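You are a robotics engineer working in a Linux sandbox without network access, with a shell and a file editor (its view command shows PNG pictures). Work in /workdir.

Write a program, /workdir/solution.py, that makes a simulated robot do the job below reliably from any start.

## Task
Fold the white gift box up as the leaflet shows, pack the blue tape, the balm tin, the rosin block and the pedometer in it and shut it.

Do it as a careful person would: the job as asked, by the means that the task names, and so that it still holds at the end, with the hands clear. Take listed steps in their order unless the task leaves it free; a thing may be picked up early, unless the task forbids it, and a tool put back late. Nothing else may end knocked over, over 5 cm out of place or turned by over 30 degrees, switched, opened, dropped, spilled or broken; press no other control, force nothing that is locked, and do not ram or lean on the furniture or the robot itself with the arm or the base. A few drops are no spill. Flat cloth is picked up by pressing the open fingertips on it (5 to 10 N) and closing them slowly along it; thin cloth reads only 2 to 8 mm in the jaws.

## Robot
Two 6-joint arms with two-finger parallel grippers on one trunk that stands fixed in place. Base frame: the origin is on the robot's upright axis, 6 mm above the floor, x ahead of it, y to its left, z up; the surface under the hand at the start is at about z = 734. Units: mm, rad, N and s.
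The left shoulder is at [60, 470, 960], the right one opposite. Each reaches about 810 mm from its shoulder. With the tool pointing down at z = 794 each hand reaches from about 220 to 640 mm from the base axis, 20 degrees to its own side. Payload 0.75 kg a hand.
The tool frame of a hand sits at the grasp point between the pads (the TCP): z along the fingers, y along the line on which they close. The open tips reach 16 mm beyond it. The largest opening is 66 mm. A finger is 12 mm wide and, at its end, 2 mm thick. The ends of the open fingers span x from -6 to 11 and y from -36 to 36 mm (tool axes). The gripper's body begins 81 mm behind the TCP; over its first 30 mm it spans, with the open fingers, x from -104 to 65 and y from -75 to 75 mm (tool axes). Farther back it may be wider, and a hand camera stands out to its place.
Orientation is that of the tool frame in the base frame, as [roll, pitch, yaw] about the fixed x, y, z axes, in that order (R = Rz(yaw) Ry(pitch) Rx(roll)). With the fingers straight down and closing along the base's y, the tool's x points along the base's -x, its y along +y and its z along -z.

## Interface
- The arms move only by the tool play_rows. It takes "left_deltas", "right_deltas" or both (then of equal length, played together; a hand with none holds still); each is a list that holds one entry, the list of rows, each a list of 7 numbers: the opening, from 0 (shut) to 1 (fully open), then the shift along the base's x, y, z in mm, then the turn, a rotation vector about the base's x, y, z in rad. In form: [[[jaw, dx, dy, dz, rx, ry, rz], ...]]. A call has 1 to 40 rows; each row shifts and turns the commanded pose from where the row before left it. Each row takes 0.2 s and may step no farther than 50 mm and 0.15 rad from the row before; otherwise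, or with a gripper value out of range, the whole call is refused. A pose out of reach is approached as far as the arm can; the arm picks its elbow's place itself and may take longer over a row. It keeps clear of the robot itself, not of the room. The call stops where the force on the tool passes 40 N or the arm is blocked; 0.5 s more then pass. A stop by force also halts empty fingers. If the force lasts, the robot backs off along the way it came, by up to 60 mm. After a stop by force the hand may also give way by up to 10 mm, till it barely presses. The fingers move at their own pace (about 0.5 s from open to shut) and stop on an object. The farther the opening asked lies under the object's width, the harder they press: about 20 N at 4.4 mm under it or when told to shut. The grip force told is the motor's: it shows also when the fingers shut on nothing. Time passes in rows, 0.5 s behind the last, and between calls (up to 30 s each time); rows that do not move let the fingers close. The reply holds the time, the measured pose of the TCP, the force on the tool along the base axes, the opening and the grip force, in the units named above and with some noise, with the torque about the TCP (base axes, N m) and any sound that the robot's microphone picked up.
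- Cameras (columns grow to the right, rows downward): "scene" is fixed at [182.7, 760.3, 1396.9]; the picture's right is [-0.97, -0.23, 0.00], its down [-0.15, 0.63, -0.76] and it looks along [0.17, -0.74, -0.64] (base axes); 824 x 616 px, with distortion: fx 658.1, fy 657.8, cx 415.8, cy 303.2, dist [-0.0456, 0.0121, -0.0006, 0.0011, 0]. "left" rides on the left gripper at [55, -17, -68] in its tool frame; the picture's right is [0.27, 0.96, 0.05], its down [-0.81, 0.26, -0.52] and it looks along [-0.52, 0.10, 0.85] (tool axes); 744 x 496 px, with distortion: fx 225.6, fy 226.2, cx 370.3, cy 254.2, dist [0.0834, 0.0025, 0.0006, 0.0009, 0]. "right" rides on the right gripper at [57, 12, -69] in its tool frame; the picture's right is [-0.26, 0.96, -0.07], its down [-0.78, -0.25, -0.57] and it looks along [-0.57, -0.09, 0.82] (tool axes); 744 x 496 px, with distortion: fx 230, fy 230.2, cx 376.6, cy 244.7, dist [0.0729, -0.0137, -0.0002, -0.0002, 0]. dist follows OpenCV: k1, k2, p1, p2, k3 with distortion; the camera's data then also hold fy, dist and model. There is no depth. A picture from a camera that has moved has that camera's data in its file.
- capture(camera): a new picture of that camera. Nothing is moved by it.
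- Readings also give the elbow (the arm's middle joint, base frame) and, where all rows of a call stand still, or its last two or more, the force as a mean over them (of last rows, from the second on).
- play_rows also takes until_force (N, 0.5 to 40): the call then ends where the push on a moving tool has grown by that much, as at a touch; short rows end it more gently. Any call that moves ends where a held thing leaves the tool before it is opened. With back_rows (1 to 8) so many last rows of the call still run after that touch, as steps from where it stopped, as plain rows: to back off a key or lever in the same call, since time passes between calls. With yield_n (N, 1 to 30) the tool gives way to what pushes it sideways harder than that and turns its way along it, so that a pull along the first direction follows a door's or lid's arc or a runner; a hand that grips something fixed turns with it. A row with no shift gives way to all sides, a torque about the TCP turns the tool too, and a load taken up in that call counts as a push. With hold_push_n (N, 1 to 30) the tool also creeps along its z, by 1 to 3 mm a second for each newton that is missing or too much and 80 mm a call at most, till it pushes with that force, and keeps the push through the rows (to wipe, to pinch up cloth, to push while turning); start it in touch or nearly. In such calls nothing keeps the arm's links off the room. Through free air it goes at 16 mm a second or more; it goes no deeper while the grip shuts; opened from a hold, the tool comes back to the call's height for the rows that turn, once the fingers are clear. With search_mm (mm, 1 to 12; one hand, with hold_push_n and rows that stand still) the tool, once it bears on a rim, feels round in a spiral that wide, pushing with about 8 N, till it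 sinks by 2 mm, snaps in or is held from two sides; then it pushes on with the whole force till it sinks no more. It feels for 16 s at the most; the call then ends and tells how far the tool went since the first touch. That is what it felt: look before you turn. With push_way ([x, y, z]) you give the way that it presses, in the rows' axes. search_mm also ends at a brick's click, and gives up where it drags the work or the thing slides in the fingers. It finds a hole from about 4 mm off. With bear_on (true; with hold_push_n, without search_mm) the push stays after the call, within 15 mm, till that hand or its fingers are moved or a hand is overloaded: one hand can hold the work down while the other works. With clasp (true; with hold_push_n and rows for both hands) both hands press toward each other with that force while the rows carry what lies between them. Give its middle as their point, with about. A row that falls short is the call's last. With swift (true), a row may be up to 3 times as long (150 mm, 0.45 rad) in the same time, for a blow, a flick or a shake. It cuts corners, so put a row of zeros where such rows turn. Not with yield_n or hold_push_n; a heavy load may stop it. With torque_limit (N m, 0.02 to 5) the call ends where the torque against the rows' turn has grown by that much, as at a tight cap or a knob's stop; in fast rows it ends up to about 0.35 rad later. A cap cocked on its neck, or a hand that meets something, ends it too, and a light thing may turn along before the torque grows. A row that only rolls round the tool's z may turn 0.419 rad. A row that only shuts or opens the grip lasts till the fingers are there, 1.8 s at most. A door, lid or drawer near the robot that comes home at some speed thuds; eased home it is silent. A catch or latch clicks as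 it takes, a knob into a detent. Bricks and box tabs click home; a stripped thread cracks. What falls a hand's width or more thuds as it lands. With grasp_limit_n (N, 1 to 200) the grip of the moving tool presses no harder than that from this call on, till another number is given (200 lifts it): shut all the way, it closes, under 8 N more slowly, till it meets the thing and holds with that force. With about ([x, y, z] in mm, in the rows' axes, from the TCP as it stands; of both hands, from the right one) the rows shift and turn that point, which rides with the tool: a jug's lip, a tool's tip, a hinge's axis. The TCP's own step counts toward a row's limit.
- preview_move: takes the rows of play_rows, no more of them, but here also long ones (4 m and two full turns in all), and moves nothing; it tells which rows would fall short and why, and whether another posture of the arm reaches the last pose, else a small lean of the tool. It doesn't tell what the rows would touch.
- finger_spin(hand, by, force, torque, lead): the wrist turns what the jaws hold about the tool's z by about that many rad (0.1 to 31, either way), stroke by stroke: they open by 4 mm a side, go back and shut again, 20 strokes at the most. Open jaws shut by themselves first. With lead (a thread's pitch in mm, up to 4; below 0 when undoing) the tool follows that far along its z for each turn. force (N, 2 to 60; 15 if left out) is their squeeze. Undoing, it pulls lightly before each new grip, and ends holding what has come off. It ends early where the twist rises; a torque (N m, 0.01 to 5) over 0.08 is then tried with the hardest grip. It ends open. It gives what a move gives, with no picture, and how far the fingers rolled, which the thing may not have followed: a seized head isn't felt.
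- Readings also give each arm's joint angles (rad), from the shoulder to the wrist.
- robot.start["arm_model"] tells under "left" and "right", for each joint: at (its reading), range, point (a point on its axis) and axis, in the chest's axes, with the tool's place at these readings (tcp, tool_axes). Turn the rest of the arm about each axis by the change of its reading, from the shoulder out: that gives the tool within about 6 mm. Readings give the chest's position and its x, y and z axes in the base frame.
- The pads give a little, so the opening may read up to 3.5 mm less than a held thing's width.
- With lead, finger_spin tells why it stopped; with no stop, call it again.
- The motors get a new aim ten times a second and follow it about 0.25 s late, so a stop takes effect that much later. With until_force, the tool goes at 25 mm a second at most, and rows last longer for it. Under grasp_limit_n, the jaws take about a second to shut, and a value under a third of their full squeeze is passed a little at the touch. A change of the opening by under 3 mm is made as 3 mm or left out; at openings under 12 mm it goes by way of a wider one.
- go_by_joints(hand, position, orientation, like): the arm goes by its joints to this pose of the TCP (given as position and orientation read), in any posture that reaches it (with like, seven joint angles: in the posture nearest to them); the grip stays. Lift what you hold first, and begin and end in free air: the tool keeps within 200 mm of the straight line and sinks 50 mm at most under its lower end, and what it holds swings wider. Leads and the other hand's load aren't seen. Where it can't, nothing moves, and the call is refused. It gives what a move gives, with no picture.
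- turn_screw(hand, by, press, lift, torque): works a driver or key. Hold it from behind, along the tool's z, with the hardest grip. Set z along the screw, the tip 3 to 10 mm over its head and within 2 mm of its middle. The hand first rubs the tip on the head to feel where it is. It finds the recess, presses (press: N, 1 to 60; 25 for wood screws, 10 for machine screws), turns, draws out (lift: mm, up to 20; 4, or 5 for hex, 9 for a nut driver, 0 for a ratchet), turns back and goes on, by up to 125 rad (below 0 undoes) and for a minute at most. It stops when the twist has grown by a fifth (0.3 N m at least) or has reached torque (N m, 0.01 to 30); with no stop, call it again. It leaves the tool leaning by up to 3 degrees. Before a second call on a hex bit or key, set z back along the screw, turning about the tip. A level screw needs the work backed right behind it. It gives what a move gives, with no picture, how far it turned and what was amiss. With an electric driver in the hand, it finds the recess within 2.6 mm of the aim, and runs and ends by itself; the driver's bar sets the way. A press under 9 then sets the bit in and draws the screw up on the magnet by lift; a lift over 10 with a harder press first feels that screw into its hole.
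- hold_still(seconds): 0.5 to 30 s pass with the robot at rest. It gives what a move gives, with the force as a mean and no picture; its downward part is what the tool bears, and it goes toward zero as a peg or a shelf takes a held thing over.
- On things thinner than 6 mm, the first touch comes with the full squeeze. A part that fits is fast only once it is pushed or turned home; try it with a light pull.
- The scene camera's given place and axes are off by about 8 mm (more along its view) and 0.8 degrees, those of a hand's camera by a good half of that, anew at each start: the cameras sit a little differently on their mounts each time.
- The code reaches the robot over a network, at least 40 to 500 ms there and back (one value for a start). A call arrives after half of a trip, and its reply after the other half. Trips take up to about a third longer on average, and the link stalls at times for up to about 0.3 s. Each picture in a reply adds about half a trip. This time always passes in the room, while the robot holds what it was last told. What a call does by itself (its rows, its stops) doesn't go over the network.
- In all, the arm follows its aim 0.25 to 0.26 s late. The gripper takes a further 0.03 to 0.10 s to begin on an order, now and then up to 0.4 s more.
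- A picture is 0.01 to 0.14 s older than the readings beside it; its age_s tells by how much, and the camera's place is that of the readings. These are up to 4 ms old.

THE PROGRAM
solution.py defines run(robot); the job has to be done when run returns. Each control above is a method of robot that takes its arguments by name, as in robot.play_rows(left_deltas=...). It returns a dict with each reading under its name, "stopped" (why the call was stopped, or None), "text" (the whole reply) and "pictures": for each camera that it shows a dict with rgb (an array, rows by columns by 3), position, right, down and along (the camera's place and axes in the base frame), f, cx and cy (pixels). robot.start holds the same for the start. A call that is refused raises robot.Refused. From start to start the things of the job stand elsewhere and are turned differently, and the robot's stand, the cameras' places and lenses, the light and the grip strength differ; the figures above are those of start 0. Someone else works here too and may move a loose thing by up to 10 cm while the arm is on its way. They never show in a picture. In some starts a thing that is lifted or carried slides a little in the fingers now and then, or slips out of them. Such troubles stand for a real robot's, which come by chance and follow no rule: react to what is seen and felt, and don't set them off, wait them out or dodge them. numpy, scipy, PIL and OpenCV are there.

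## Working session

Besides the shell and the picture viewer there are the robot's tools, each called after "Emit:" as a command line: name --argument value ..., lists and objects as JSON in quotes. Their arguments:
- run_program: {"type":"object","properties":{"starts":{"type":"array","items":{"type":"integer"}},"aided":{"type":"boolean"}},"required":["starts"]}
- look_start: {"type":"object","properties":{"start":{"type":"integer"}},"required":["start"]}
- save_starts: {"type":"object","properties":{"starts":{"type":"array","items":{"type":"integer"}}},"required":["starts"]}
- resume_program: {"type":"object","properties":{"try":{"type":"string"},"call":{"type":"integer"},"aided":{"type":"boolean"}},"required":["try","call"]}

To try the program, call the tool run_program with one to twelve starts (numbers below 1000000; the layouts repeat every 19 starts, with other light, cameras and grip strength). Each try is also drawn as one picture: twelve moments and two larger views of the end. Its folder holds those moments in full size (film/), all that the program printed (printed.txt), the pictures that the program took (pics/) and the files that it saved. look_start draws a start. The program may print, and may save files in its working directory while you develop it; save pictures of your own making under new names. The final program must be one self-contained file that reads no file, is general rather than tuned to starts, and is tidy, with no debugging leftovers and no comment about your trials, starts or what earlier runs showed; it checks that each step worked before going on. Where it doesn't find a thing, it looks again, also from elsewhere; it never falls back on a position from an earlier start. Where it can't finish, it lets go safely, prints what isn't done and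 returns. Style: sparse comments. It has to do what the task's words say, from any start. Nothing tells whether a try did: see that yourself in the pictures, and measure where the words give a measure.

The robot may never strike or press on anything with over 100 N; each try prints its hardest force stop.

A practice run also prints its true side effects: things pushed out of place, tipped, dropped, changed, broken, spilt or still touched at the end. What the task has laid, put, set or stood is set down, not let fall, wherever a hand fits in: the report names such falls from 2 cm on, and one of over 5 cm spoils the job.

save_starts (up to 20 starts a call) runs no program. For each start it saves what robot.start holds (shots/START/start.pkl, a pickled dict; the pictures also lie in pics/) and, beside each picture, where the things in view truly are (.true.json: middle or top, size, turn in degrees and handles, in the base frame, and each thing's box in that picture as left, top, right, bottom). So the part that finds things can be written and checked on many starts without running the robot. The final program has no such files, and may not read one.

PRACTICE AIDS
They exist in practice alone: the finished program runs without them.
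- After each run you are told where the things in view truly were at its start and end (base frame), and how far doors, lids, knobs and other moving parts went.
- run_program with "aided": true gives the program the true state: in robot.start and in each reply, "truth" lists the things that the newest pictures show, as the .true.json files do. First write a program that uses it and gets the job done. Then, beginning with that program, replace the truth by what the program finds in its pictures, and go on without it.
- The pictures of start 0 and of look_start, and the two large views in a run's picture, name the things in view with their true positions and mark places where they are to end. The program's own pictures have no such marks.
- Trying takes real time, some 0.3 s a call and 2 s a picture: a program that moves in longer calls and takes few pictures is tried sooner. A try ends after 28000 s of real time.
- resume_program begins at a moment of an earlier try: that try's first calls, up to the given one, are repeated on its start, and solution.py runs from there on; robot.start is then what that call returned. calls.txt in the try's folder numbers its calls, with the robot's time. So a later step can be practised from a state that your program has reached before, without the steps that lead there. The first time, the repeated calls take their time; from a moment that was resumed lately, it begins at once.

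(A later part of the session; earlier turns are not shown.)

```bash
cd /workdir && wc -l src/*.py && ls runs | tail -20
```

```text
  102 src/00_head.py
  260 src/10_arm.py
  123 src/20_view.py
  114 src/30_box.py
   74 src/40_survey.py
   97 src/42_table.py
   51 src/43_goods.py
  120 src/44_track.py
  173 src/45_room.py
  201 src/50_eyes.py
  358 src/60_folds.py
  264 src/70_job.py
   14 src/80_run.py
 1951 total
060_start5
060_start6
060_start8
061_start0
061_start13
061_start14
061_start18
061_start5
061_start6
062_start0
063_start0
064_start0
065_start0
066_start1
066_start15
066_start2
066_start4
066_start7
066_start9
067_start9
```

```bash
cd /workdir && cat src/70_job.py src/80_run.py
```

```text
# ---------------------------------------------------------------- the job

# A fold is done once its panel stands at the least angle; after tells what angles the stroke usually leaves.
Fold = namedtuple("Fold", "stroke hand panel least after play", defaults=[Folder.stroke])

FRONT = [Fold(Folder.start_side, "left", "left side", 6, {"left side": 13}),
         Fold(Folder.start_side, "right", "right side", 6, {"right side": 10, "left side": 20}),
         Fold(Folder.fold_side, "right", "left side", 68, {"left side": 87, "left back ear": -12}),
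         Fold(Folder.fold_side, "left", "right side", 68, {"right side": 87, "right back ear": -12}),
         Fold(Folder.fold_ear, "right", "left front ear", 76, {"left front ear": 86}),
         Fold(Folder.fold_ear, "right", "right front ear", 76, {"right front ear": 86}),
         Fold(Folder.straighten_side, "right", "left side", 84, {"left side": 87}),
         Fold(Folder.straighten_side, "left", "right side", 84, {"right side": 87}),
         Fold(Folder.start_front, "left", "front", 14, {"front": 22}),
         Fold(Folder.roll_front, "right", "inner", 80, {"front": 90, "top": 82, "inner": 97})]
BACK = [Fold(Folder.fold_ear, "left", "left back ear", 76, {"left back ear": 87}),
        Fold(Folder.fold_ear, "left", "right back ear", 76, {"right back ear": 87}),
        Fold(Folder.raise_lid, "left", "back", 30, {"back": 42, "lid": 12}, Folder.tip_and_lift)]
LID = [Fold(Folder.bend, "left", "right wing", 84, {"right wing": 89}),
       Fold(Folder.bend, "left", "left wing", 84, {"left wing": 89}),
       Fold(Folder.bend, "left", "flap", 48, {"flap": 60, "back": 24})]
SPOTS = (35, 35), (-35, 35), (35, -33), (-35, -33)


class Job(Folder):
    STAGES = {"find_blank": "finding the box", "map_table": "finding the tray", "make_room": "laying the box out",
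              "recalibrate": "measuring the box", "fold_front": "folding the sides and the front",
              "fold_back": "folding the back", "fold_lid": "folding the wings and the flap",
              "pack": "packing the goods", "return_tray": "putting the tray back", "shut": "shutting the lid"}

    def crowding(self, P, trays):
        """The cost of having the box's low points P close to other things."""
        rooms = [self.table.read(self.table.to_things, P)] + [outside(apply(inv(T), P), TRAY) for T in trays]
        return 3 * sum(tight(room.min(), 25) for room in rooms)

    def choices(self, fold):
        return fold.stroke(self, getattr(self, fold.hand), fold.panel)

    def burdens(self, folds, trays, more=()):
        """What makes it hard to do the folds, and more strokes, where the box is."""
        now, P = self.box, self.box.balls()[:, :3]
        yield self.crowding(P[P[:, 2] < self.ground + 20], trays) + 3 * tight(P[:, 0].min() - TRUNK_X, 25)
        yield 3 * tight(self.table.read(self.table.to_edge, now.balls(["left side"])).min(), 25)
        for fold in folds:
            if self.box.angles[fold.panel] < fold.least:
                yield self.weigh(*self.choices(fold))[1]
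                self.box = self.box.folded(**fold.after)
        for stroke in more:
            yield self.weigh(*stroke())[1]

    def station(self, wish, *work):
        """The place near the wished one with the least burden for the work, and its cost."""
        now, tried = self.box, set()
        best, least = np.zeros(3), np.inf
        for steps in np.multiply.outer((3, 1), [0 * X, X, Y, Z, -X, -Y, -Z]):
            while least > 0.9 and (fresh := [offset for offset in best + steps if tuple(offset) not in tried]):
                offset = fresh[0]
                tried.add(tuple(offset))
                self.box = Box(shift(*offset[:2] * 10, 0) @ wish @ pose(rot(Z * offset[2] * 0.05)), now.angles)
                if (cost := sum_below(self.burdens(*work), least) + (norm(offset) / 7) ** 2) < least:
                    best, least, place = offset, cost, self.box.place
        self.box = now
        return place, least

    def wish(self, x, y, yaw):
        return level(x, y, self.box.place[2, 3], rad(yaw))

    def bring_box(self, goal, within):
        for _ in range(4):
            mm, angle = gap(self.box.place, goal)
            if max(mm, 200 * angle) < within:
                return
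            with self.trial():
                (self.carry if self.box.angles["inner"] > 70 else self.drag)(goal)
            self.observe(("back", "lid") if self.box.angles["back"] > 5 else ())

    def make_ready(self, folds, more=()):
        """Bring the box back where it has strayed far, and shift it where the next stroke would be cramped."""
        self.bring_box(self.site, 45)
        for _ in range(3):
            now = self.box
            burden, self.box = sum(self.burdens(folds, [self.tray], more)), now
            if burden < 2:
                return
            site, least = self.station(now.place, folds, [self.tray], more)
            if least > burden - 1:
                return
            self.site = site
            self.bring_box(site, 8)

    def move_tray(self, goal):
        def crowded(grip, *_):
            return tight(min(good.distance(grip[:3, 3]) for good in loose), 30) if loose else 0

        loose = [good for good in self.goods if not good.packed]
        for tries in range(4):
            self.find_tray()
            mm, angle = gap(self.tray, goal)
            if max(mm, 100 * angle) < 15 + 6 * tries:
                return
            if loose:
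                self.find_goods(loose, self.tray)
            P, along, _ = rim(TRAY - 2, 12, TRAY_FLOOR + 0.5, 30)
            grips = [self.tray @ tool(p, deg(np.arctan2(a[1], a[0]))) for p, a in zip(P, along)]
            grips.sort(key=lambda T: abs(np.cross(T[:3, 3] - self.tray[:3, 3], goal[:3, 3] - self.tray[:3, 3])[2]))
            with self.trial():
                option, = self.choose(self.pinches(self.right, grips[:10], goal @ inv(self.tray), 22, cost=crowded))
                self.hover(option)
                self.perform(option)
                self.tray = goal
        raise Failed("the tray would not slide")

    def make_room(self):
        wish = self.wish(382, 90, 8)
        self.site, cost = self.station(wish, FRONT, [self.tray])
        site, least = self.station(wish, FRONT, [])
        if cost > least + 2.5:
            self.site, card, outline = site, Box(site).balls()[:, :3], rim(TRAY, 12, 0)[0]

            def unfit(T):
                rooms = [self.table.read(field, apply(T, outline)) for field in (self.table.to_edge, self.table.to_things)]
                return (self.crowding(card, [T]) + tight(np.min(rooms), 30)
                        + norm(T[:2, 3] - (400, -250)) / 300)

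            self.move_tray(min((shift(x, y, 0) @ self.tray for x in range(-150, 151, 15) for y in range(-360, 0, 15)), key=unfit))
        self.observe()
        self.bring_box(self.site, 20)

    def recalibrate(self):
        self.survey.new_place(self.box.place)
        self.calibrate_arms()

    def fold(self, folds):
        """Do the first fold that is not as it should be, until all are."""
        def due(i):
            missed = any(tries[k] >= max(tries[i], 1) for k in range(i + 1, len(folds)) if folds[k].panel == folds[i].panel)
            return self.box.angles[folds[i].panel] < max(folds[i].least * (1 - 0.025 * tries[i]), 25 * missed)

        names, tries = list(dict.fromkeys(name for fold in folds for name in fold.after)), [0] * len(folds)
        while True:
            self.observe(names)
            if (i := next(filter(due, range(len(folds))), None)) is None:
                return
            fold, self.attempt = folds[i], tries[i]
            if self.attempt == 4:
                raise Failed(f"the {fold.panel} would not fold")
            tries[i] += 1
            self.make_ready([fold])
            with self.trial():
                fold.play(self, *self.choose(*self.choices(fold)))
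                self.box = self.box.folded(**fold.after)

    def fold_front(self):
        self.fold(FRONT)

    def fold_back(self):
        self.site, _ = self.station(self.wish(400, 45, 12), BACK, [self.tray])
        self.bring_box(self.site, 15)
        self.fold(BACK)

    def fold_lid(self):
        self.site, _ = self.station(self.wish(390, 45, 20), LID, [self.tray])
        self.bring_box(self.site, 15)
        self.fold(LID)

    def transfers(self, good, spot):
        """Options that pick a good up and lay it on a spot in the box, with the same lean at both ends."""
        others = [other for other in self.goods if other is not good and not other.packed]

        def jaw(spin):
            return min(OPEN, 16 + (good.width if good.round or spin % 180 else 2 * good.half[1]))

        def path(spin, lean, turned):
            L = pose(rot(Y * rad(lean)))
            pick = good.place @ tool((0, 0, 7), spin) @ L, jaw(spin)
            lay = self.box.place @ tool((*spot, 7 + CARD / 2), turned) @ L, jaw(spin) - 7
            return [above(pick, 70), pick, lay, above(lay, 65)]

        def crowded(spin, *_):
            fingers = apply(good.place @ tool((0, 0, 0), spin), [(0, s * (jaw(spin) / 2 + 4), 0) for s in (-1, 1)])
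            return sum(2 * tight(other.distance(fingers).min(), 20) for other in others) + (jaw(spin) - jaw(90)) / 10

        spins = range(0, 360, 20 if good.round else 90)
        return options(self.right, path, spins, (0, -15, 15, -25, 25, -35, 35), (0, 90, 180, 270), cost=crowded, smooth=False),

    def transfer(self, good, option):
        arm = option.arm
        self.hover(option)
        place = good.find(self.look(arm), self.ground + TRAY_FLOOR)
        if place is None or gap(place, good.place)[0] > 12:
            raise Failed(f"the {good.name} has moved")
        good.place[:3, 3] = place[:3, 3]
        _, (A, _), (B, jaw), _ = option.path()
        self.near(arm, A)
        self.grip(arm, 0)
        width = arm.width
        if not good.width - 7 < width < jaw + 3:
            raise Failed(f"the {good.name} is not in the fingers")
        ways = []
        for t in np.linspace(0, 1, 12):
            p, q = blend(A, B, t)[:3, 3], arm.joints(A) * (1 - t) + arm.joints(B) * t
            height = np.interp(outside(apply(inv(self.box.place), p), 88), (60, 110), (66, 36))
            ways.append(pose(arm.fk(q + arm.offset)[:3, :3], p + Z * height))
        self.move(arm, ways[0])
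        self.swing(arm, [arm.joints(T) for T in ways[1:]], 0)
        if abs(arm.width - width) > 6:
            raise Failed(f"the {good.name} has slipped")
        self.near(arm, B, 10)
        self.work(arm, B)
        self.grip(arm, width + 11)
        self.leave(arm, 70)

    def check_packed(self, good):
        self.find_goods([good], self.box.place, self.tray)
        spot = apply(inv(self.box.place), good.place[:3, 3])[:2]
        good.packed = tuple(spot) if outside(spot, 64) < 0 else None

    def free_spot(self):
        taken = [good.packed for good in self.goods if good.packed]
        return max(SPOTS, key=lambda spot: min([55, *(abs(vec(*spot) - other).max() for other in taken)]))

    def pack(self):
        self.find_goods(self.goods, self.tray)
        for good in self.goods:
            for _ in range(4):
                spot = self.free_spot()
                self.observe(("back", "lid"))
                self.make_ready([], [partial(self.transfers, good, spot)])
                self.find_goods([other for other in self.goods if not other.packed], self.tray, self.box.place)
                with self.trial():
                    self.transfer(good, *self.choose(*self.transfers(good, spot)))
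                self.check_packed(good)
                if good.packed:
                    break
            else:
                raise Failed(f"the {good.name} could not be laid in the box")

    def shut(self):
        for tries in range(5):
            self.observe(("back", "lid", "flap"))
            if self.box.angles["back"] + self.box.angles["lid"] > 176:
                return
            if tries == 4:
                raise Failed("the lid would not stay shut")
            if tries:
                self.fold(LID[:2])
            self.make_ready([], [self.closings])
            with self.trial():
                self.close_lid(*self.choose(*self.closings()))
                self.box = self.box.folded(back=88, lid=93, flap=87)

    def return_tray(self):
        home = self.table.tray
        if self.tray is home:
            return
        self.observe(("back", "lid"))
        wishes = [shift(0, mm, 0) @ self.box.place for mm in range(0, 400, 10)]
        wish = min(wishes, key=lambda T: self.crowding(apply(T, GRIDS["floor"]), [home]))
        self.site, _ = self.station(wish, [], [home], [self.closings])
        self.bring_box(self.site, 10)
        self.move_tray(home)



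def run(robot):
    job, todo = Job(robot), dict(Job.STAGES)
    try:
        for stage in Job.STAGES:
            getattr(job, stage)()
            del todo[stage]
    except (Failed, robot.Refused) as trouble:
        job.let_go()
        print(f"Stopped: {trouble}. Not done: {', '.join(todo.values())}.")
    for arm in job.arms:
        with suppress(Failed, robot.Refused):
            job.park(arm)
```

```bash
cd /workdir && cat src/60_folds.py
```

```text
# ---------------------------------------------------------------- folding

WALL = 48.1


def edge(r, angle):
    """Where the outer face of a folded panel is at r from its crease, as x and z of the crease's frame."""
    return (rot(Y * rad(angle)) @ (-r, 0, -CARD / 2))[::2]


def pad(C, x, z, jaw, out, spin, tilt, along=0):
    """The outer finger's tip at a point of a crease's frame, leaning out and tilted along the crease."""
    p = vec(x, along, z)
    return C @ turn(p, Y, -out) @ turn(p, X, -tilt) @ tool(p + X * jaw / 2, spin), abs(jaw)


def onward(start, angles):
    return [start] + [angle for angle in angles if angle > start + 4]


def sign(name):
    return 1 if "right" in name else -1


class Folder(Observer):
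    """The strokes that fold the card. Each gives options for the working hand and for the one that holds the box.

    A crease springs back to about 0.6 of the angle it was bent to, so panels are bent far past their place."""

    attempt = 0

    def holds(self, arm, spots, goals=(), **later):
        def path(spot, spin, lean):
            stops = [standing(arm, apply(T, (*spot, CARD / 2)), spin, lean) for T in (self.box.place, *goals)]
            return [above(stops[0], 60), *stops]

        card = np.vstack([self.box.balls(), self.box.folded(**later).balls()])
        return options(arm, path, spots, SPINS, LEANS, cost=lambda spot, spin, lean: (spin / 900) ** 2,
                       avoid=card[card[:, 2] > self.ground + 25], upright=0.5)

    def hover(self, option):
        other = self.other(option.arm)
        if not other.busy and clearance(option.balls, self.body(other)) < 35:
            self.park(other)
        self.goto(option.arm, *option.path()[0])
        option.arm.busy = True

    def hold(self, option, force):
        arm = option.arm
        self.hover(option)
        if not self.other(arm).busy:
            self.glance(self.other(arm))
        stop = option.path()[1]
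        self.near(arm, stop[0], 10)
        self.work(arm, stop, (*stop, -Z * force))

    def stroke(self, option, holder=None):
        arm = option.arm
        if holder:
            self.hold(holder, 19)
        self.hover(option)
        self.glance(arm)
        self.perform(option)
        if self.other(arm).busy:
            self.leave(self.other(arm))

    def perform(self, option, path=None):
        """Play an option's path. Where that fails, the hand goes back the way it came."""
        arm, path = option.arm, path or option.path()
        try:
            self.near(arm, path[1][0], 8)
            for acts, part in groupby(path[1:], callable):
                for act in part if acts else [partial(self.work, arm, *part, step=option.step)]:
                    act()
        except Failed:
            stops = [stop[:2] for stop in path if not callable(stop)]
            reached = np.argmin([np.dot(gap(arm.at, T), (1, 50)) + i / 2 for i, (T, _) in enumerate(stops)])
            self.work(arm, *stops[:max(reached, 1)][::-1], step=6)
            raise
        self.release(arm)

    def drag(self, goal):
        """Slide the open card by pressing on it with both hands, or with one where the other does not reach."""
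        spots = [(0, -160), (-40, -110), (40, -110)] if self.box.angles["front"] < 4 else [(0, -30), (0, 0)]
        try:
            pair = self.choose(self.holds(self.left, [(0, 160), (0, 220), (0, 280)], goals=[goal]),
                               self.holds(self.right, spots, goals=[goal]), limit=2)
        except Failed:
            pair = self.choose([o for arm in self.arms for o in self.holds(arm, [(0, -50), (0, -20)], goals=[goal])])
            self.park(self.other(pair[0].arm))
        paths, count = {}, int(max(gap(o.stops[1][0], o.stops[2][0])[0] for o in pair) / 5) + 2
        for option in pair:
            self.hold(option, 9)
            _, (A, _), (B, _) = option.path()
            way = unit(B[:3, 3] - A[:3, 3])
            B, force = shift(*way * 7) @ B, way * 4 - Z * 9
            paths[option.arm] = option.arm.line([(blend(A, B, t), 0, force) for t in np.linspace(0, 1, count)], 8)
        self.play(paths, False)
        for arm in paths:
            self.work(arm, arm.target)
            self.leave(arm)
        self.box.place = goal

    def pinches(self, arm, grips, motion, jaw, **traits):
        """Options that pinch an upright edge and slide the thing it belongs to."""
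        def path(grip, spin, lean):
            T = grip @ pose(rot(Y * rad(lean)) @ rot(Z * rad(spin)))
            return [above((T, jaw), 50), (T, jaw), partial(self.grip, arm, 0), (T, 0), (motion @ T, 0),
                    partial(self.grip, arm, jaw), above((motion @ T, jaw), 55)]

        return options(arm, path, grips, (0, 180), (0, -20, 20), step=6, **traits)

    def carry(self, goal):
        """Slide the box by its double front wall, or by its near side where that is out of reach."""
        def by(grip, cost):
            return [option for arm in self.arms[::-1] for option in self.pinches(
                arm, [self.box.place @ grip], goal @ inv(self.box.place), 36, cost=lambda *_: cost)]

        self.stroke(*self.choose(by(tool((0, -83, 28)), 0) + by(tool((-81.5, -20, 28), 90), 1)))
        self.box.place = goal

    def start_side(self, arm, name):
        """Pin a flat side and lift the rest of the blank by its far edge."""
        other = "left side" if name == "right side" else "right side"

        def path(spin, tilt):
            C = self.box.crease(name) @ pose(rot(Z * np.pi))
            x, z = edge(WALL, self.box.angles[other]) + (-163, CARD / 2)
            inward, start = C[:3, 0], deg(np.arctan2(z, -x))
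            down = pad(C, x - 4, -CARD / 2, OPEN, 6, spin, tilt)
            arc = [pad(C, *edge(np.hypot(x, z), start + t) - (0, z), 58, 6, spin, tilt)[0]
                   for t in (0, 1, 3, 6, 10, 15, 20, 26, 34, 41, 30, 20)]
            off = shift(*inward * -8) @ arc[-1], OPEN
            return [above(down, 60), down, (*down, -Z * 4),
                    partial(self.work, arm, (arc[0], 30, inward * 5 - Z * 3), step=30, grasp_limit_n=5 + 3 * self.attempt),
                    partial(self.grip, arm, 30), *[(T, 30, inward * 5 + Z * 2) for T in arc[1:]],
                    partial(self.work, arm, off, grasp_limit_n=200), above(off, 40)]

        tilts = (0, -15, 15, -25, 25) if self.box.angles[other] > 8 else (0,)
        return options(arm, path, (90, -90), tilts, step=3, upright=2), self.holds(self.other(arm), [(sign(name) * 89, 0)])

    def side_options(self, arm, name, path):
        spots = product((0, -20 * sign(name)), (-20 * sign(name), -40 * sign(name)))
        return options(arm, path, (90, -90), (0, -15, -30, -40), (0, -25), step=3), self.holds(self.other(arm), spots)

    def fold_side(self, arm, name):
        def path(*posture):
            C, start = self.box.crease(name), self.box.angles[name]

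            def at(t, off=0):
                if t > 90:
                    return pad(C, *edge(WALL - 10, t), 50, 0, *posture)
                (x, z), out = edge(WALL, t), np.interp(t, (60, 90), (12, 0))
                below = min(z + 1 + 6 * np.sin(rad(posture[1])), 10)
                return pad(C, x + below * np.tan(rad(out)) - off, z - below, 50, out, *posture)

            fold = [(*at(t), C[:3, 0] * 6 * max(np.sin(rad(t)), t < 90) + Z * 3.6 * np.cos(rad(t)))
                    for t in onward(start, (25, 35, 45, 60, 75, 90, 105, 120, 135, 145, 152, 160))]
            return [above(at(start, 6), 60), at(start, 6), *fold, partial(self.dwell, 10),
                    *map(at, (140, 120, 100, 80, 70)), above(at(70), 45)]

        return self.side_options(arm, name, path)

    def straighten_side(self, arm, name):
        def path(*posture):
            C = self.box.crease(name)
            start, end = (pad(C, edge(WALL, t)[0], 34, 40, 0, *posture) for t in (self.box.angles[name] - 15, 96))
            return [above(start, 40), start, (*end, C[:3, 0] * (3 + 2 * self.attempt)), partial(self.dwell, 5),
                    start, above(start, 40)]

        return self.side_options(arm, name, path)

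    def fold_ear(self, arm, name):
        s, f = sign(name), -1 if "front" in name else 1

        def path(spin, tilt, early):
            def at(t):
                cos, sin = np.cos(rad(t)), np.sin(rad(t))
                p = s * (82.5 + 1.5 * cos - 48 * sin), f * (83 + 48 * cos + 7 * sin), 11
                lean = s * np.interp(t, (80, 145), (4, -15)), f * tilt * np.interp(t, (-10, 60), (early, 1))
                return self.box.place @ tool(p, spin, lean) @ shift(0, 18 * s * np.sign(spin), 0), 36

            fold = [at(t) for t in onward(self.box.angles[name] - 18, (-10, 0, *range(15, 136, 15), 145))]
            return [above(fold[0], 55), *fold, partial(self.dwell, 5), *map(at, (120, 95, 70, 60)), above(at(60), 60)]

        return (options(arm, path, (90, -90), (17, 25, 35), (0, 1), upright=0,
                        cost=lambda spin, tilt, early: ((tilt - 25) / 30) ** 2),
                self.holds(self.other(arm), [(0, 0), (0, -f * 20), (0, -f * 40)]))

    def on_side(self, grip, spin, lean, tipped=0, jaw=0):
        """The fingers at a point of a side wall, with the box tipped over its front crease."""
        return self.box.place @ tool(apply(turn(crease("front")[:3, 3], X, tipped), grip), spin, (0, lean)), jaw

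    def start_front(self, arm, name):
        """Pin the flat front wall, and tip the box up over that crease by one of its sides."""
        def path(grip, spin, lean):
            def at(part, jaw=0):
                return self.on_side(grip, spin, np.interp(part, (0, 1), lean), part * (45 + 5 * self.attempt), jaw)

            return [above(at(0, 30), 50), at(0, 30), partial(self.pinch, arm),
                    *[(*at(part), Z * 2) for part in (0.1, 0.25, 0.5, 0.75, 1)], partial(self.dwell, 3),
                    at(0.75), at(0.55), partial(self.leave, self.other(arm), 70),
                    at(0.25), at(0), partial(self.grip, arm, 30), above(at(0, 30), 50)]

        return (options(arm, path, [(82.5, 20, 25), (82.5, 50, 25)], (90, -90), product((20, 0), (-15, 0)), step=6,
                        upright=0, cost=lambda grip, spin, lean: (35 - np.ptp(lean)) / 100),
                self.holds(self.other(arm), [(0, -103)]))

    def roll_front(self, arm, name):
        """Raise the front wall, bend it over between the fingers, and squeeze until its tabs click."""
        def path(*posture):
            C, start = self.box.crease("front"), self.box.angles["front"] - 8
            inward = C[:3, 0]

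            def at(x, z, out, jaw):
                return pad(C, x, z, -jaw, out, *posture)

            under = at(*edge(112, start), 45, 0)
            up = [(*at(*edge(88, t), 45, 0), inward * 3) for t in onward(start, (40, 55, 70, 90))]
            over = [(*at(*stop), inward * 3 - Z * force) for *stop, force in (
                (17, 84, 42, 26, 2), (33, 72, 38, 44, 4), (39, 54, 27, 46, 5), (38, 38, 14, 41, 6),
                (33, 24, 6, 35, 6), (28, 14, 0, 30, 4), (26, 6, -5, 31, 2))]
            rock = [partial(self.work, arm, (*at(3.5, 7, out, 0), inward * -8)) for out in (-5, 4, -5, 4, -5)]
            return [above(under, 60), under, *up, *over, partial(self.grip, arm, 0), *rock, at(3.5, 7, 0, 0),
                    partial(self.grip, arm, 30), (at(3.5, 77, 0, 0)[0], 30)]

        return (options(arm, path, (90, -90), (0, -12, 12, -24, 24), upright=1.4),
                self.holds(self.other(arm), [(0, 0), (0, 30), (0, 60)]))

    def raise_lid(self, arm, name):
        """Tip the box forward by a side so that the other hand gets under the lid, then hold it while the lid goes up."""
        def lift(out, *posture):
            C, top = self.box.crease("back"), 120 + 8 * self.attempt

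            def at(t, r=228):
                lid = self.box.folded(back=min(t, 90), lid=max(t - 90, 0)).frame("lid")
                return pad(C, *apply(inv(C) @ lid, (0, 86.6 + r, -2.5))[::2], 0, out, *posture)

            return [above(at(3, 270), 60), at(3, 270), *map(at, np.linspace(3.5, top, 10)),
                    partial(self.dwell, 10), *map(at, (105, 90, 75, 60, 45)), at(45, 275), above(at(45, 275), 60)]

        def tip(y, spin, lean, tipped=tuple, flat=tuple):
            def at(t, jaw=0):
                return self.on_side((-81.5, y, 14), spin, lean - t, t, jaw)

            other = self.other(arm)
            return [above(at(0, 30), 55), at(0, 30), partial(self.pinch, other), *map(at, (8, 16, 24 + 4 * self.attempt)),
                    tipped, at(12), (*at(0), -Z * 7), flat, at(0), partial(self.grip, other, 30), above(at(0, 30), 55)]

        return (options(self.other(arm), tip, (-20, 0), (90, -90), (-5, -15, -25), step=6, upright=0.5,
                        avoid=self.box.folded(back=90, lid=30).balls(["lid", "left wing", "flap"])),
                options(arm, lift, (35, 45), (90, -90), (0, -15, 15), step=8))

    def tip_and_lift(self, tip, lift):
        self.hover(lift)
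        self.hover(tip)
        self.glance(tip.arm)
        stops = lift.path()
        self.perform(tip, tip.path(partial(self.move, lift.arm, *stops[1:3]), partial(self.perform, lift, stops[1:])))

    def bend(self, arm, name):
        """Pinch a wing or the flap and turn it about its crease, with the fingers slanted along the crease."""
        flap = name == "flap"
        top = (106 if flap else 153) + 4 * self.attempt

        def path(spin, slant):
            back = self.box.angles["back"]

            def at(t, jaw=0, out=0):
                box = self.box.folded(back=np.interp(t, (0.6 * top, top), (back, 16)) if flap else back)
                T = pose(np.c_[-X, Z, Y], (-26, 0 if flap else -34 * sign(name), 0))
                T = T @ pose(rot(Y * rad(-slant)) @ rot(Z * rad(spin))) @ shift(0, 0, -out)
                return box.crease(name) @ turn(vec(0, 0, 0), Y, t) @ T, jaw

            start = self.box.angles[name]
            return [at(start, 36, 55), at(start, 36), partial(self.pinch, arm), *map(at, np.linspace(start, top, 11)),
                    partial(self.dwell, 8), *map(at, np.linspace(top, 0.62 * top, 4)),
                    partial(self.grip, arm, 20), at(0.62 * top, 20, 55)]

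        slants = (90, 75, 105, 60, 120) if flap else [90 - sign(name) * s for s in (62, 57)]
        return (options(arm, path, (0, 180), slants, step=3, upright=0),
                self.holds(self.other(arm), [(0, 0), (0, -30)]))

    def pinch(self, arm):
        self.grip(arm, 0)
        if arm.width < 0.8:
            raise Failed("the fingers shut on nothing")

    def on_lid(self, back, lid, r, spin, tilt, off=0):
        lean = np.interp(back + lid, (40, 90, 150, 180), (70, 50, 25, 10))
        off += CARD / 2 + 6 * abs(np.sin(rad(180 - back - lid - lean)))
        p = apply(Box(np.eye(4)).folded(back=back, lid=lid).frame("lid"), (0, 134.4 + r, -off))
        return self.box.place @ tool(p, spin, (tilt, lean)), 0

    def astride_lid(self, lid, spin, tilt, lean=35):
        """One finger on the lid, and the other behind the back wall, where it keeps the box from sliding."""
        p = (inv(self.box.place) @ self.on_lid(90, lid, 45, spin, tilt)[0])[:3, 3]
        jaw = (86 - p[1]) / np.cos(rad(35))
        return self.box.place @ tool(p, spin, (tilt, lean)) @ shift(0, jaw / 2 * np.cos(rad(spin)), 0), jaw

    def at_front(self, y, z, spin, tilt, lean):
        return self.box.place @ tool((0, y, z), spin, (tilt, -lean)), 0

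    def on_flap(self, lid, flap, *posture):
        p = apply(Box(np.eye(4)).folded(back=90, lid=lid, flap=flap).frame("flap"), (0, 322.5, -CARD))
        return self.at_front(*p[1:], *posture)

    def closings(self):
        def lower(*posture):
            back, lid = self.box.angles["back"], self.box.angles["lid"]
            way = [(back + 10, lid, 150), (60, 15, 130), (75, 20, 90), (85, 25, 50), (90, 35, 45), (90, 50, 45)]
            way = way * int(lid < 30) + [(90, 64, 45)]
            return [*[self.on_lid(back, lid, way[0][2], *posture, off) for off in (50, 25)],
                    *[(*self.on_lid(*stop, *posture), -Z * 4 * (stop[1] > 30)) for stop in way],
                    *[(*self.astride_lid(64, *posture, lean), -Z * 4) for lean in (14, 24, 35)]]

        def tuck(*posture):
            wait = self.at_front(-99, 42, *posture)
            return [above(wait, 40), wait, self.at_front(-89.5, 42, *posture), self.at_front(-108, 42, *posture),
                    self.at_front(-108, 116, *posture), self.on_flap(64, 35, *posture), self.on_flap(79, 104, *posture)]

        def tilted(spin, tilt, lean=48):
            return (tilt / 60) ** 2 + abs(lean - 48) / 25

        return (options(self.left, lower, (0, 180), (0, -15, 15, -30), cost=tilted, upright=0),
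                options(self.right, tuck, (0, 180), (0, -15, 15, -30), (40, 48, 56), cost=tilted, upright=0))

    def close_lid(self, lower, tuck):
        """The left hand pushes the lid down while the right one stops the box, then tucks the flap in."""
        def press(lid, force):
            return *self.astride_lid(lid, *lower.path.args), -Z * force

        def push(lid, flap):
            return *self.on_flap(lid, flap, *tuck.path.args), Y * 4 * (flap > 80)

        left, right = self.arms
        self.hover(tuck)
        self.glance(right)
        stops = tuck.path()
        self.near(right, stops[1][0])
        self.work(right, stops[2])
        self.hover(lower)
        self.work(left, *lower.path()[1:], step=5)
        tips = apply(inv(self.box.place) @ left.at, np.outer((-0.5, 0.5), Y * left.width))
        _, y, z = tips[tips[:, 1].argmin()] - (0, 86.6, WALL)
        lid = deg(np.arctan2(-y, z)) + 2
        self.work(right, *stops[3:5], push(lid, 30), step=8)
        self.work(right, *[push(lid, flap) for flap in (55, 73, 92, 114)])
        for lid in np.linspace(lid, 79, 4)[1:]:
            self.play({left: left.line([press(lid, 5)], 1), right: right.line([push(lid, 114)], 3)}, False)
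        self.work(right, self.at_front(-100, 72, *tuck.path.args))
        self.work(left, press(90, 13))
        self.dwell(15)
        self.leave(right, 40)
        self.leave(left, 80)
```

```bash
cd /workdir && cat src/00_head.py src/10_arm.py
```

```text
"""Fold a flat mailer box, pack four goods in it and shut it, with two soft arms."""
import re
from collections import namedtuple
from contextlib import contextmanager, suppress
from functools import partial
from itertools import groupby, product

import cv2
import numpy as np
from scipy import ndimage
from scipy.spatial import cKDTree
from scipy.spatial.distance import cdist
from scipy.spatial.transform import Rotation

X, Y, Z = np.eye(3)
HANDS = ("left", "right")
rad, deg = np.radians, np.degrees


class Failed(Exception):
    """A step could not be done."""


# ---------------------------------------------------------------- geometry

def vec(*v):
    return np.array(v, float)


def norm(v):
    return np.linalg.norm(v, axis=-1)


def unit(v):
    v = np.asarray(v, float)
    return v / np.maximum(norm(v), 1e-9)[..., None]


def rot(w):
    return cv2.Rodrigues(np.asarray(w, float))[0]


def rotvec(R):
    return Rotation.from_matrix(R).as_rotvec()


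def pose(R=np.eye(3), p=(0, 0, 0)):
    T = np.eye(4)
    T[:3, :3], T[:3, 3] = R, p
    return T


def shift(*p):
    return pose(p=p)


def twist(x):
    return pose(rot(x[:3]), x[3:6])


def untwist(T):
    return np.r_[rotvec(T[:3, :3]), T[:3, 3]]


def inv(T):
    return pose(T[:3, :3].T, -T[:3, :3].T @ T[:3, 3])


def apply(T, P):
    """Move points by one pose, or each by its own."""
    if T.ndim == 3:
        return np.einsum("nij,nj->ni", T[:, :3, :3], P) + T[:, :3, 3]
    return np.asarray(P, float) @ T[:3, :3].T + T[:3, 3]


def turn(point, axis, degrees):
    R = rot(np.asarray(axis, float) * rad(degrees))
    return pose(R, point - R @ point)


def level(x, y, z, yaw):
    return pose(rot(Z * yaw), (x, y, z))


def heading(T):
    return np.arctan2(T[1, 0], T[0, 0])


def blend(A, B, t):
    R = rot(rotvec(B[:3, :3] @ A[:3, :3].T) * t) @ A[:3, :3]
    return pose(R, A[:3, 3] + (B[:3, 3] - A[:3, 3]) * t)


def gap(A, B):
    return norm(B[:3, 3] - A[:3, 3]), norm(rotvec(B[:3, :3] @ A[:3, :3].T))


def tool(p, spin=0, lean=(0, 0)):
    """Fingertips at p, pointing down. The jaws close along y turned by spin degrees;
    the hand's body leans toward +x and +y by the two lean angles."""
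    return pose(rot(rad([-lean[1], lean[0], 0])) @ rot(Z * rad(spin)) @ rot(Y * np.pi), p)


# ---------------------------------------------------------------- arms

UPPER, FORE, HAND, BEND = 305.85, 300.0, 215.74, 0.19595
TIP = 16.0
OPEN = 66.0
FREE = np.zeros(6)
DEAD_BAND = vec(3, 19, 7, 2.5, 6, 4) * 1e-3
STIFFNESS = vec(300, 265, 227, 78, 37, 30)
SAG = vec(0, -3.4, -2.6, -3, -3, 0) * 1e-3


def lowest_corner(T):
    return np.r_[np.tanh(T[2, :2] * -8) * (6, 2), 0]


class Arm:
    """Kinematics, calibration and friction model of one arm. Poses are those of the fingertips."""

    busy = False

    def __init__(self, name, start):
        model = start["arm_model"][name]
        self.name = name
        self.side = 1 if name == "left" else -1
        self.shoulder = np.add(model["point"][1], start["chest position"])
        self.limits = np.array(model["range"])[[0, 1, 3, 4, 5, 6]] + [0.07, -0.07]
        self.limits[2], self.limits[4, 0] = (0.42, 2.62), 0.16
        self.offset = np.zeros(6)
        self.read(start)
        self.bracket = inv(self.fk(self.q)) @ camera_pose(start["pictures"][name])
        self.mount = np.zeros(6)
        self.jaw = self.width
        # How each joint lags its aim: by a dead band, by sag under weight, and by a drifting rest.
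        self.servo = np.r_[DEAD_BAND, SAG, np.zeros(6)]
        self.servo_cov = np.diag(np.r_[0.2 * DEAD_BAND, SAG * [0, 0.15, 0.4, 1, 1, 0], np.zeros(6)] ** 2)
        self.lose_aim()

    def read(self, reply):
        R = Rotation.from_euler("xyz", reply[self.name + "_orientation"]).as_matrix()
        self.q = self.ik(pose(R, reply[self.name + "_position"]) @ shift(0, 0, TIP))
        self.width = reply[self.name + "_width"]

    def lose_aim(self):
        self.goal, self.way, self.force, self.synced = self.q, np.zeros(6), FREE, False
        self.aim = self.fk(self.q + self.lag_terms(self.q) @ self.servo)

    def chain(self, q):
        A = rot(Z * q[0])
        elbow = self.shoulder + A @ rot(Y * (q[1] + BEND))[:, 2] * UPPER
        B = A @ rot(Y * (q[1] + q[2]))
        wrist = elbow + B[:, 2] * FORE
        C = B @ rot(Z * q[3])
        R = C @ rot(Y * q[4]) @ rot(Z * q[5])
        axes = np.array([Z, A[:, 1], A[:, 1], B[:, 2], C[:, 1], R[:, 2]])
        points = np.array([self.shoulder, self.shoulder, elbow, wrist, wrist, wrist])
        return pose(R, wrist + R[:, 2] * HAND), axes, points

    def fk(self, q):
        return self.chain(q)[0]

    def ik(self, T):
        w = T[:3, 3] - T[:3, 2] * HAND - self.shoulder
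        d = min(norm(w), UPPER + FORE - 1e-3)
        waist, slope = np.arctan2(w[1], w[0]), np.arccos(w[2] / norm(w))
        upper = slope - np.arccos((UPPER ** 2 + d * d - FORE ** 2) / (2 * UPPER * d)) - BEND
        fore = slope + np.arccos((FORE ** 2 + d * d - UPPER ** 2) / (2 * FORE * d))
        M = (rot(Z * waist) @ rot(Y * fore)).T @ T[:3, :3]
        return vec(waist, upper, fore - upper, np.arctan2(M[1, 2], M[0, 2]),
                   np.arccos(np.clip(M[2, 2], -1, 1)), np.arctan2(M[2, 1], -M[2, 0]))

    def joints(self, T):
        return self.ik(T) - self.offset

    def margin(self, q):
        return min((q - self.limits[:, 0]).min(), (self.limits[:, 1] - q).min())

    @property
    def rest(self):
        return tool((330, 300 * self.side, 1020), -30 * self.side)

    @property
    def gaze(self):
        """The middle of the camera's free view, between the fingertips and the picture's top, in tool-like axes."""
        _, y, z = inv(self.bracket)[:3, 3]
        return self.bracket @ pose(rot(X * (0.78 - np.arctan2(y, z)) / 2) @ rot(Z * -np.pi / 2))

    @property
    def at(self):
        return self.fk(self.q + self.offset)

    @property
    def target(self):
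        return self.fk(self.goal + self.offset)

    def lag_terms(self, q):
        T, axes, points = self.chain(q)
        weights = ((2, 7.8, (points[1] + 2 * points[2]) / 3), (3, 7.4, 0.4 * points[2] + 0.6 * points[3]),
                   (6, 7.0, apply(T, (-20, 0, -121))))
        load = sum((np.arange(6) < joints) * (axes * np.cross(middle - points, -Z * weight)).sum(1) / 1000
                   for joints, weight, middle in weights)
        return np.hstack([np.diag(self.way), np.diag(load), np.eye(6)])

    def strain(self, q, force):
        """How far the joints' goals lie beyond q when the fingertips exert this force and torque (N mm)."""
        T, axes, points = self.chain(q)
        return (np.c_[np.cross(axes, T[:3, 3] - points), axes] / 1000 / STIFFNESS[:, None]) @ force

    @property
    def push(self):
        """The force at the fingertips, from how far the joints are held back."""
        held = self.goal + self.strain(self.goal, self.force) - self.q
        return np.linalg.lstsq(self.strain(self.q, np.eye(6, 3)), held, rcond=None)[0]

    def learn_lag(self, moved):
        self.servo_cov[12:, 12:] += np.eye(6) * (0.0004 + 0.001 * min(moved, 0.5)) ** 2
        sliding = abs(self.way) > 0.99
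        H = self.lag_terms(self.q)[sliding]
        miss = (self.ik(self.aim) - self.q)[sliding] - H @ self.servo
        S = H @ self.servo_cov @ H.T + np.eye(len(H)) * 0.0025 ** 2
        gain = self.servo_cov @ H.T @ np.linalg.inv(S)
        self.servo += gain @ miss
        self.servo_cov -= gain @ H @ self.servo_cov

    def aims(self, q, force):
        """Aims that bring the joints to q; where a joint reverses, its dead band is taken up first."""
        old, new, before = self.goal + self.strain(self.goal, self.force), q + self.strain(q, force), self.way
        self.way = np.clip(before + (new - old) / 0.0004, -1, 1)
        reverses = (abs(self.way - before) * DEAD_BAND).max() > 0.009
        steps = [old, new] if reverses and abs(new - old).max() < 0.05 else [new]
        self.goal, self.force = q, force
        return [self.fk(s + self.lag_terms(s) @ self.servo) for s in steps]

    def row(self, T, jaw):
        A, B = self.aim @ shift(0, 0, -TIP), T @ shift(0, 0, -TIP)
        self.aim, self.jaw = T, jaw
        return np.r_[np.clip(jaw / OPEN, 0, 1), B[:3, 3] - A[:3, 3], rotvec(B[:3, :3] @ A[:3, :3].T)].tolist()

    def line(self, stops, step):
        """Samples along straight lines through stops: a pose, or with it a jaw and a force to exert."""
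        last, samples = (self.target, self.jaw, self.force), []
        for stop in stops:
            stop = stop if isinstance(stop, tuple) else (stop,)
            stop += (None, last[1], FREE)[len(stop):]
            stop = stop[0], stop[1], np.r_[stop[2], FREE][:6]
            mm, angle = gap(last[0], stop[0])
            n = int(max(mm / step, angle / min(0.1, step * 0.02), abs(stop[1] - last[1]) / step / 2,
                        norm((stop[2] - last[2])[:3]) / 4, 0.01) + 0.999)
            samples += [(self.joints(blend(last[0], stop[0], t)), last[1] + (stop[1] - last[1]) * t,
                         last[2] + (stop[2] - last[2]) * t) for t in np.arange(1, n + 1) / n]
            last = stop
        return samples

    def sweep(self, ways, jaw):
        samples = []
        for a, b in zip([self.goal] + ways, ways):
            n = int(max(abs(b - a).max() / 0.11, gap(self.fk(a), self.fk(b))[0] / 28) + 0.99)
            samples += [a + (b - a) * t for t in np.arange(1, n + 1) / max(n, 1)]
        samples = [self.goal] + samples + [ways[-1]]
        samples[-2] = 0.3 * samples[max(-3, -len(samples))] + 0.7 * ways[-1]
        return [(q, jaw, FREE) for q in samples[1:]]


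class Rig:
    """Plays joint paths on the robot."""

    def __init__(self, robot):
        self.robot = robot
        self.left, self.right = self.arms = [Arm(name, robot.start) for name in HANDS]

    def play(self, paths, free=True, **options):
        for arm, path in paths.items():
            if min(arm.margin(q) for q, *_ in path) < min(0, arm.margin(arm.goal)) - 0.02:
                raise Failed(f"a pose is out of the {arm.name} arm's reach")
        began = {arm: arm.goal for arm in paths}
        ahead, last = [], {arm: arm.aim for arm in paths}
        for i in range(max(map(len, paths.values())) + 1):
            now = {arm: path[min(i, len(path) - 1)] for arm, path in paths.items()}
            aims = {arm: arm.aims(*now[arm][::2]) for arm in paths}
            for k in range(-max(map(len, aims.values())), 0):
                last = {arm: a[k] if len(a) >= -k else last[arm] for arm, a in aims.items()}
                ahead.append({arm: (last[arm], now[arm][1]) for arm in paths})
        while ahead:
            ahead = self.send(self.in_short_steps(ahead), options)
        for arm in paths:
            if free and arm.synced:
                arm.learn_lag(abs(arm.goal - began[arm]).max())

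    def move(self, arm, *stops, step=12, free=True, **options):
        self.play({arm: arm.line(stops, step)}, free, **options)

    def work(self, arm, *stops, step=3, **options):
        self.move(arm, *stops, step=step, free=False, **options)

    def swing(self, arm, ways, jaw):
        self.play({arm: arm.sweep(ways, jaw)}, arm.synced)
        if not arm.synced:
            self.sync(arm)

    def settle(self, arm, within=1.5):
        goal = arm.goal
        for _ in range(3):
            if gap(arm.at, arm.target)[0] < within:
                break
            arm.goal = np.where(abs(goal - arm.q) > 0.0015, arm.q, goal)
            self.play({arm: [(goal, arm.jaw, arm.force)]})

    def grip(self, arm, jaw, **options):
        """Shut the jaws at rest; open them with a slight rise, which keeps the robot's aim where it is."""
        q = arm.joints(shift(0, 0, 0.8) @ arm.target) if jaw > arm.jaw else arm.goal
        self.play({arm: [(arm.goal + (q - arm.goal) * t, jaw, arm.force) for t in (0.4, 0.7, 1)]}, False, **options)

    def sync(self, arm):
        self.anchor(arm)
        if arm.synced:
            arm.goal, arm.way = arm.q, np.zeros(6)

    def send(self, aims, options):
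        """Play aims and give back those still to do: card that snaps through in the jaws ends a call early."""
        rows = {arm.name + "_deltas": [[arm.row(*aim[arm]) for aim in aims[:40]]] for arm in aims[0]}
        reply = self.robot.play_rows(**rows, **options)
        for arm in self.arms:
            arm.read(reply)
        snapped = re.search(r"row (\d+) \((\w+) hand\): the held thing left", reply["text"])
        if snapped:
            rest = [{**{arm: (arm.aim, arm.jaw) for arm in self.arms}, **aim} for aim in aims[int(snapped[1]) - 1:]]
            for arm in self.arms:
                arm.aim, arm.synced = arm.fk(arm.q), False
            self.anchor(self.arms[HANDS.index(snapped[2])])
            return [{a: (blend(a.aim, T, t), jaw) for a, (T, jaw) in rest[0].items()} for t in (0.4, 0.7)] + rest
        if reply["stopped"]:
            for arm in self.arms:
                arm.lose_aim()
            raise Failed(f"a move was cut short ({reply['stopped']})")
        for arm in self.arms:
            if f"{arm.name} hand out of reach" in reply["text"]:
                arm.aim, arm.synced = arm.fk(arm.q + arm.lag_terms(arm.q) @ arm.servo), False
        return aims[40:]

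    def anchor(self, arm):
        """Rows are relative, so give the robot one absolute aim. It refuses close to the other hand."""
        T = arm.aim @ shift(0, 0, -TIP)
        angles = Rotation.from_matrix(T[:3, :3]).as_euler("xyz")
        try:
            arm.read(self.robot.go_by_joints(hand=arm.name, position=T[:3, 3].tolist(), orientation=angles.tolist()))
            arm.synced = True
        except self.robot.Refused:
            arm.synced = False

    def in_short_steps(self, aims):
        steps, last = [], {arm: arm.aim for arm in self.arms}
        for aim in aims:
            n = int(max((gap(last[arm], T) / vec(42, 0.145)).max() for arm, (T, _) in aim.items())) + 1
            steps += [{arm: (blend(last[arm], T, (i + 1) / n), jaw) for arm, (T, jaw) in aim.items()} for i in range(n)]
            last = {arm: T for arm, (T, _) in aim.items()}
        return steps

    def dwell(self, seconds):
        self.robot.hold_still(seconds=seconds)
```

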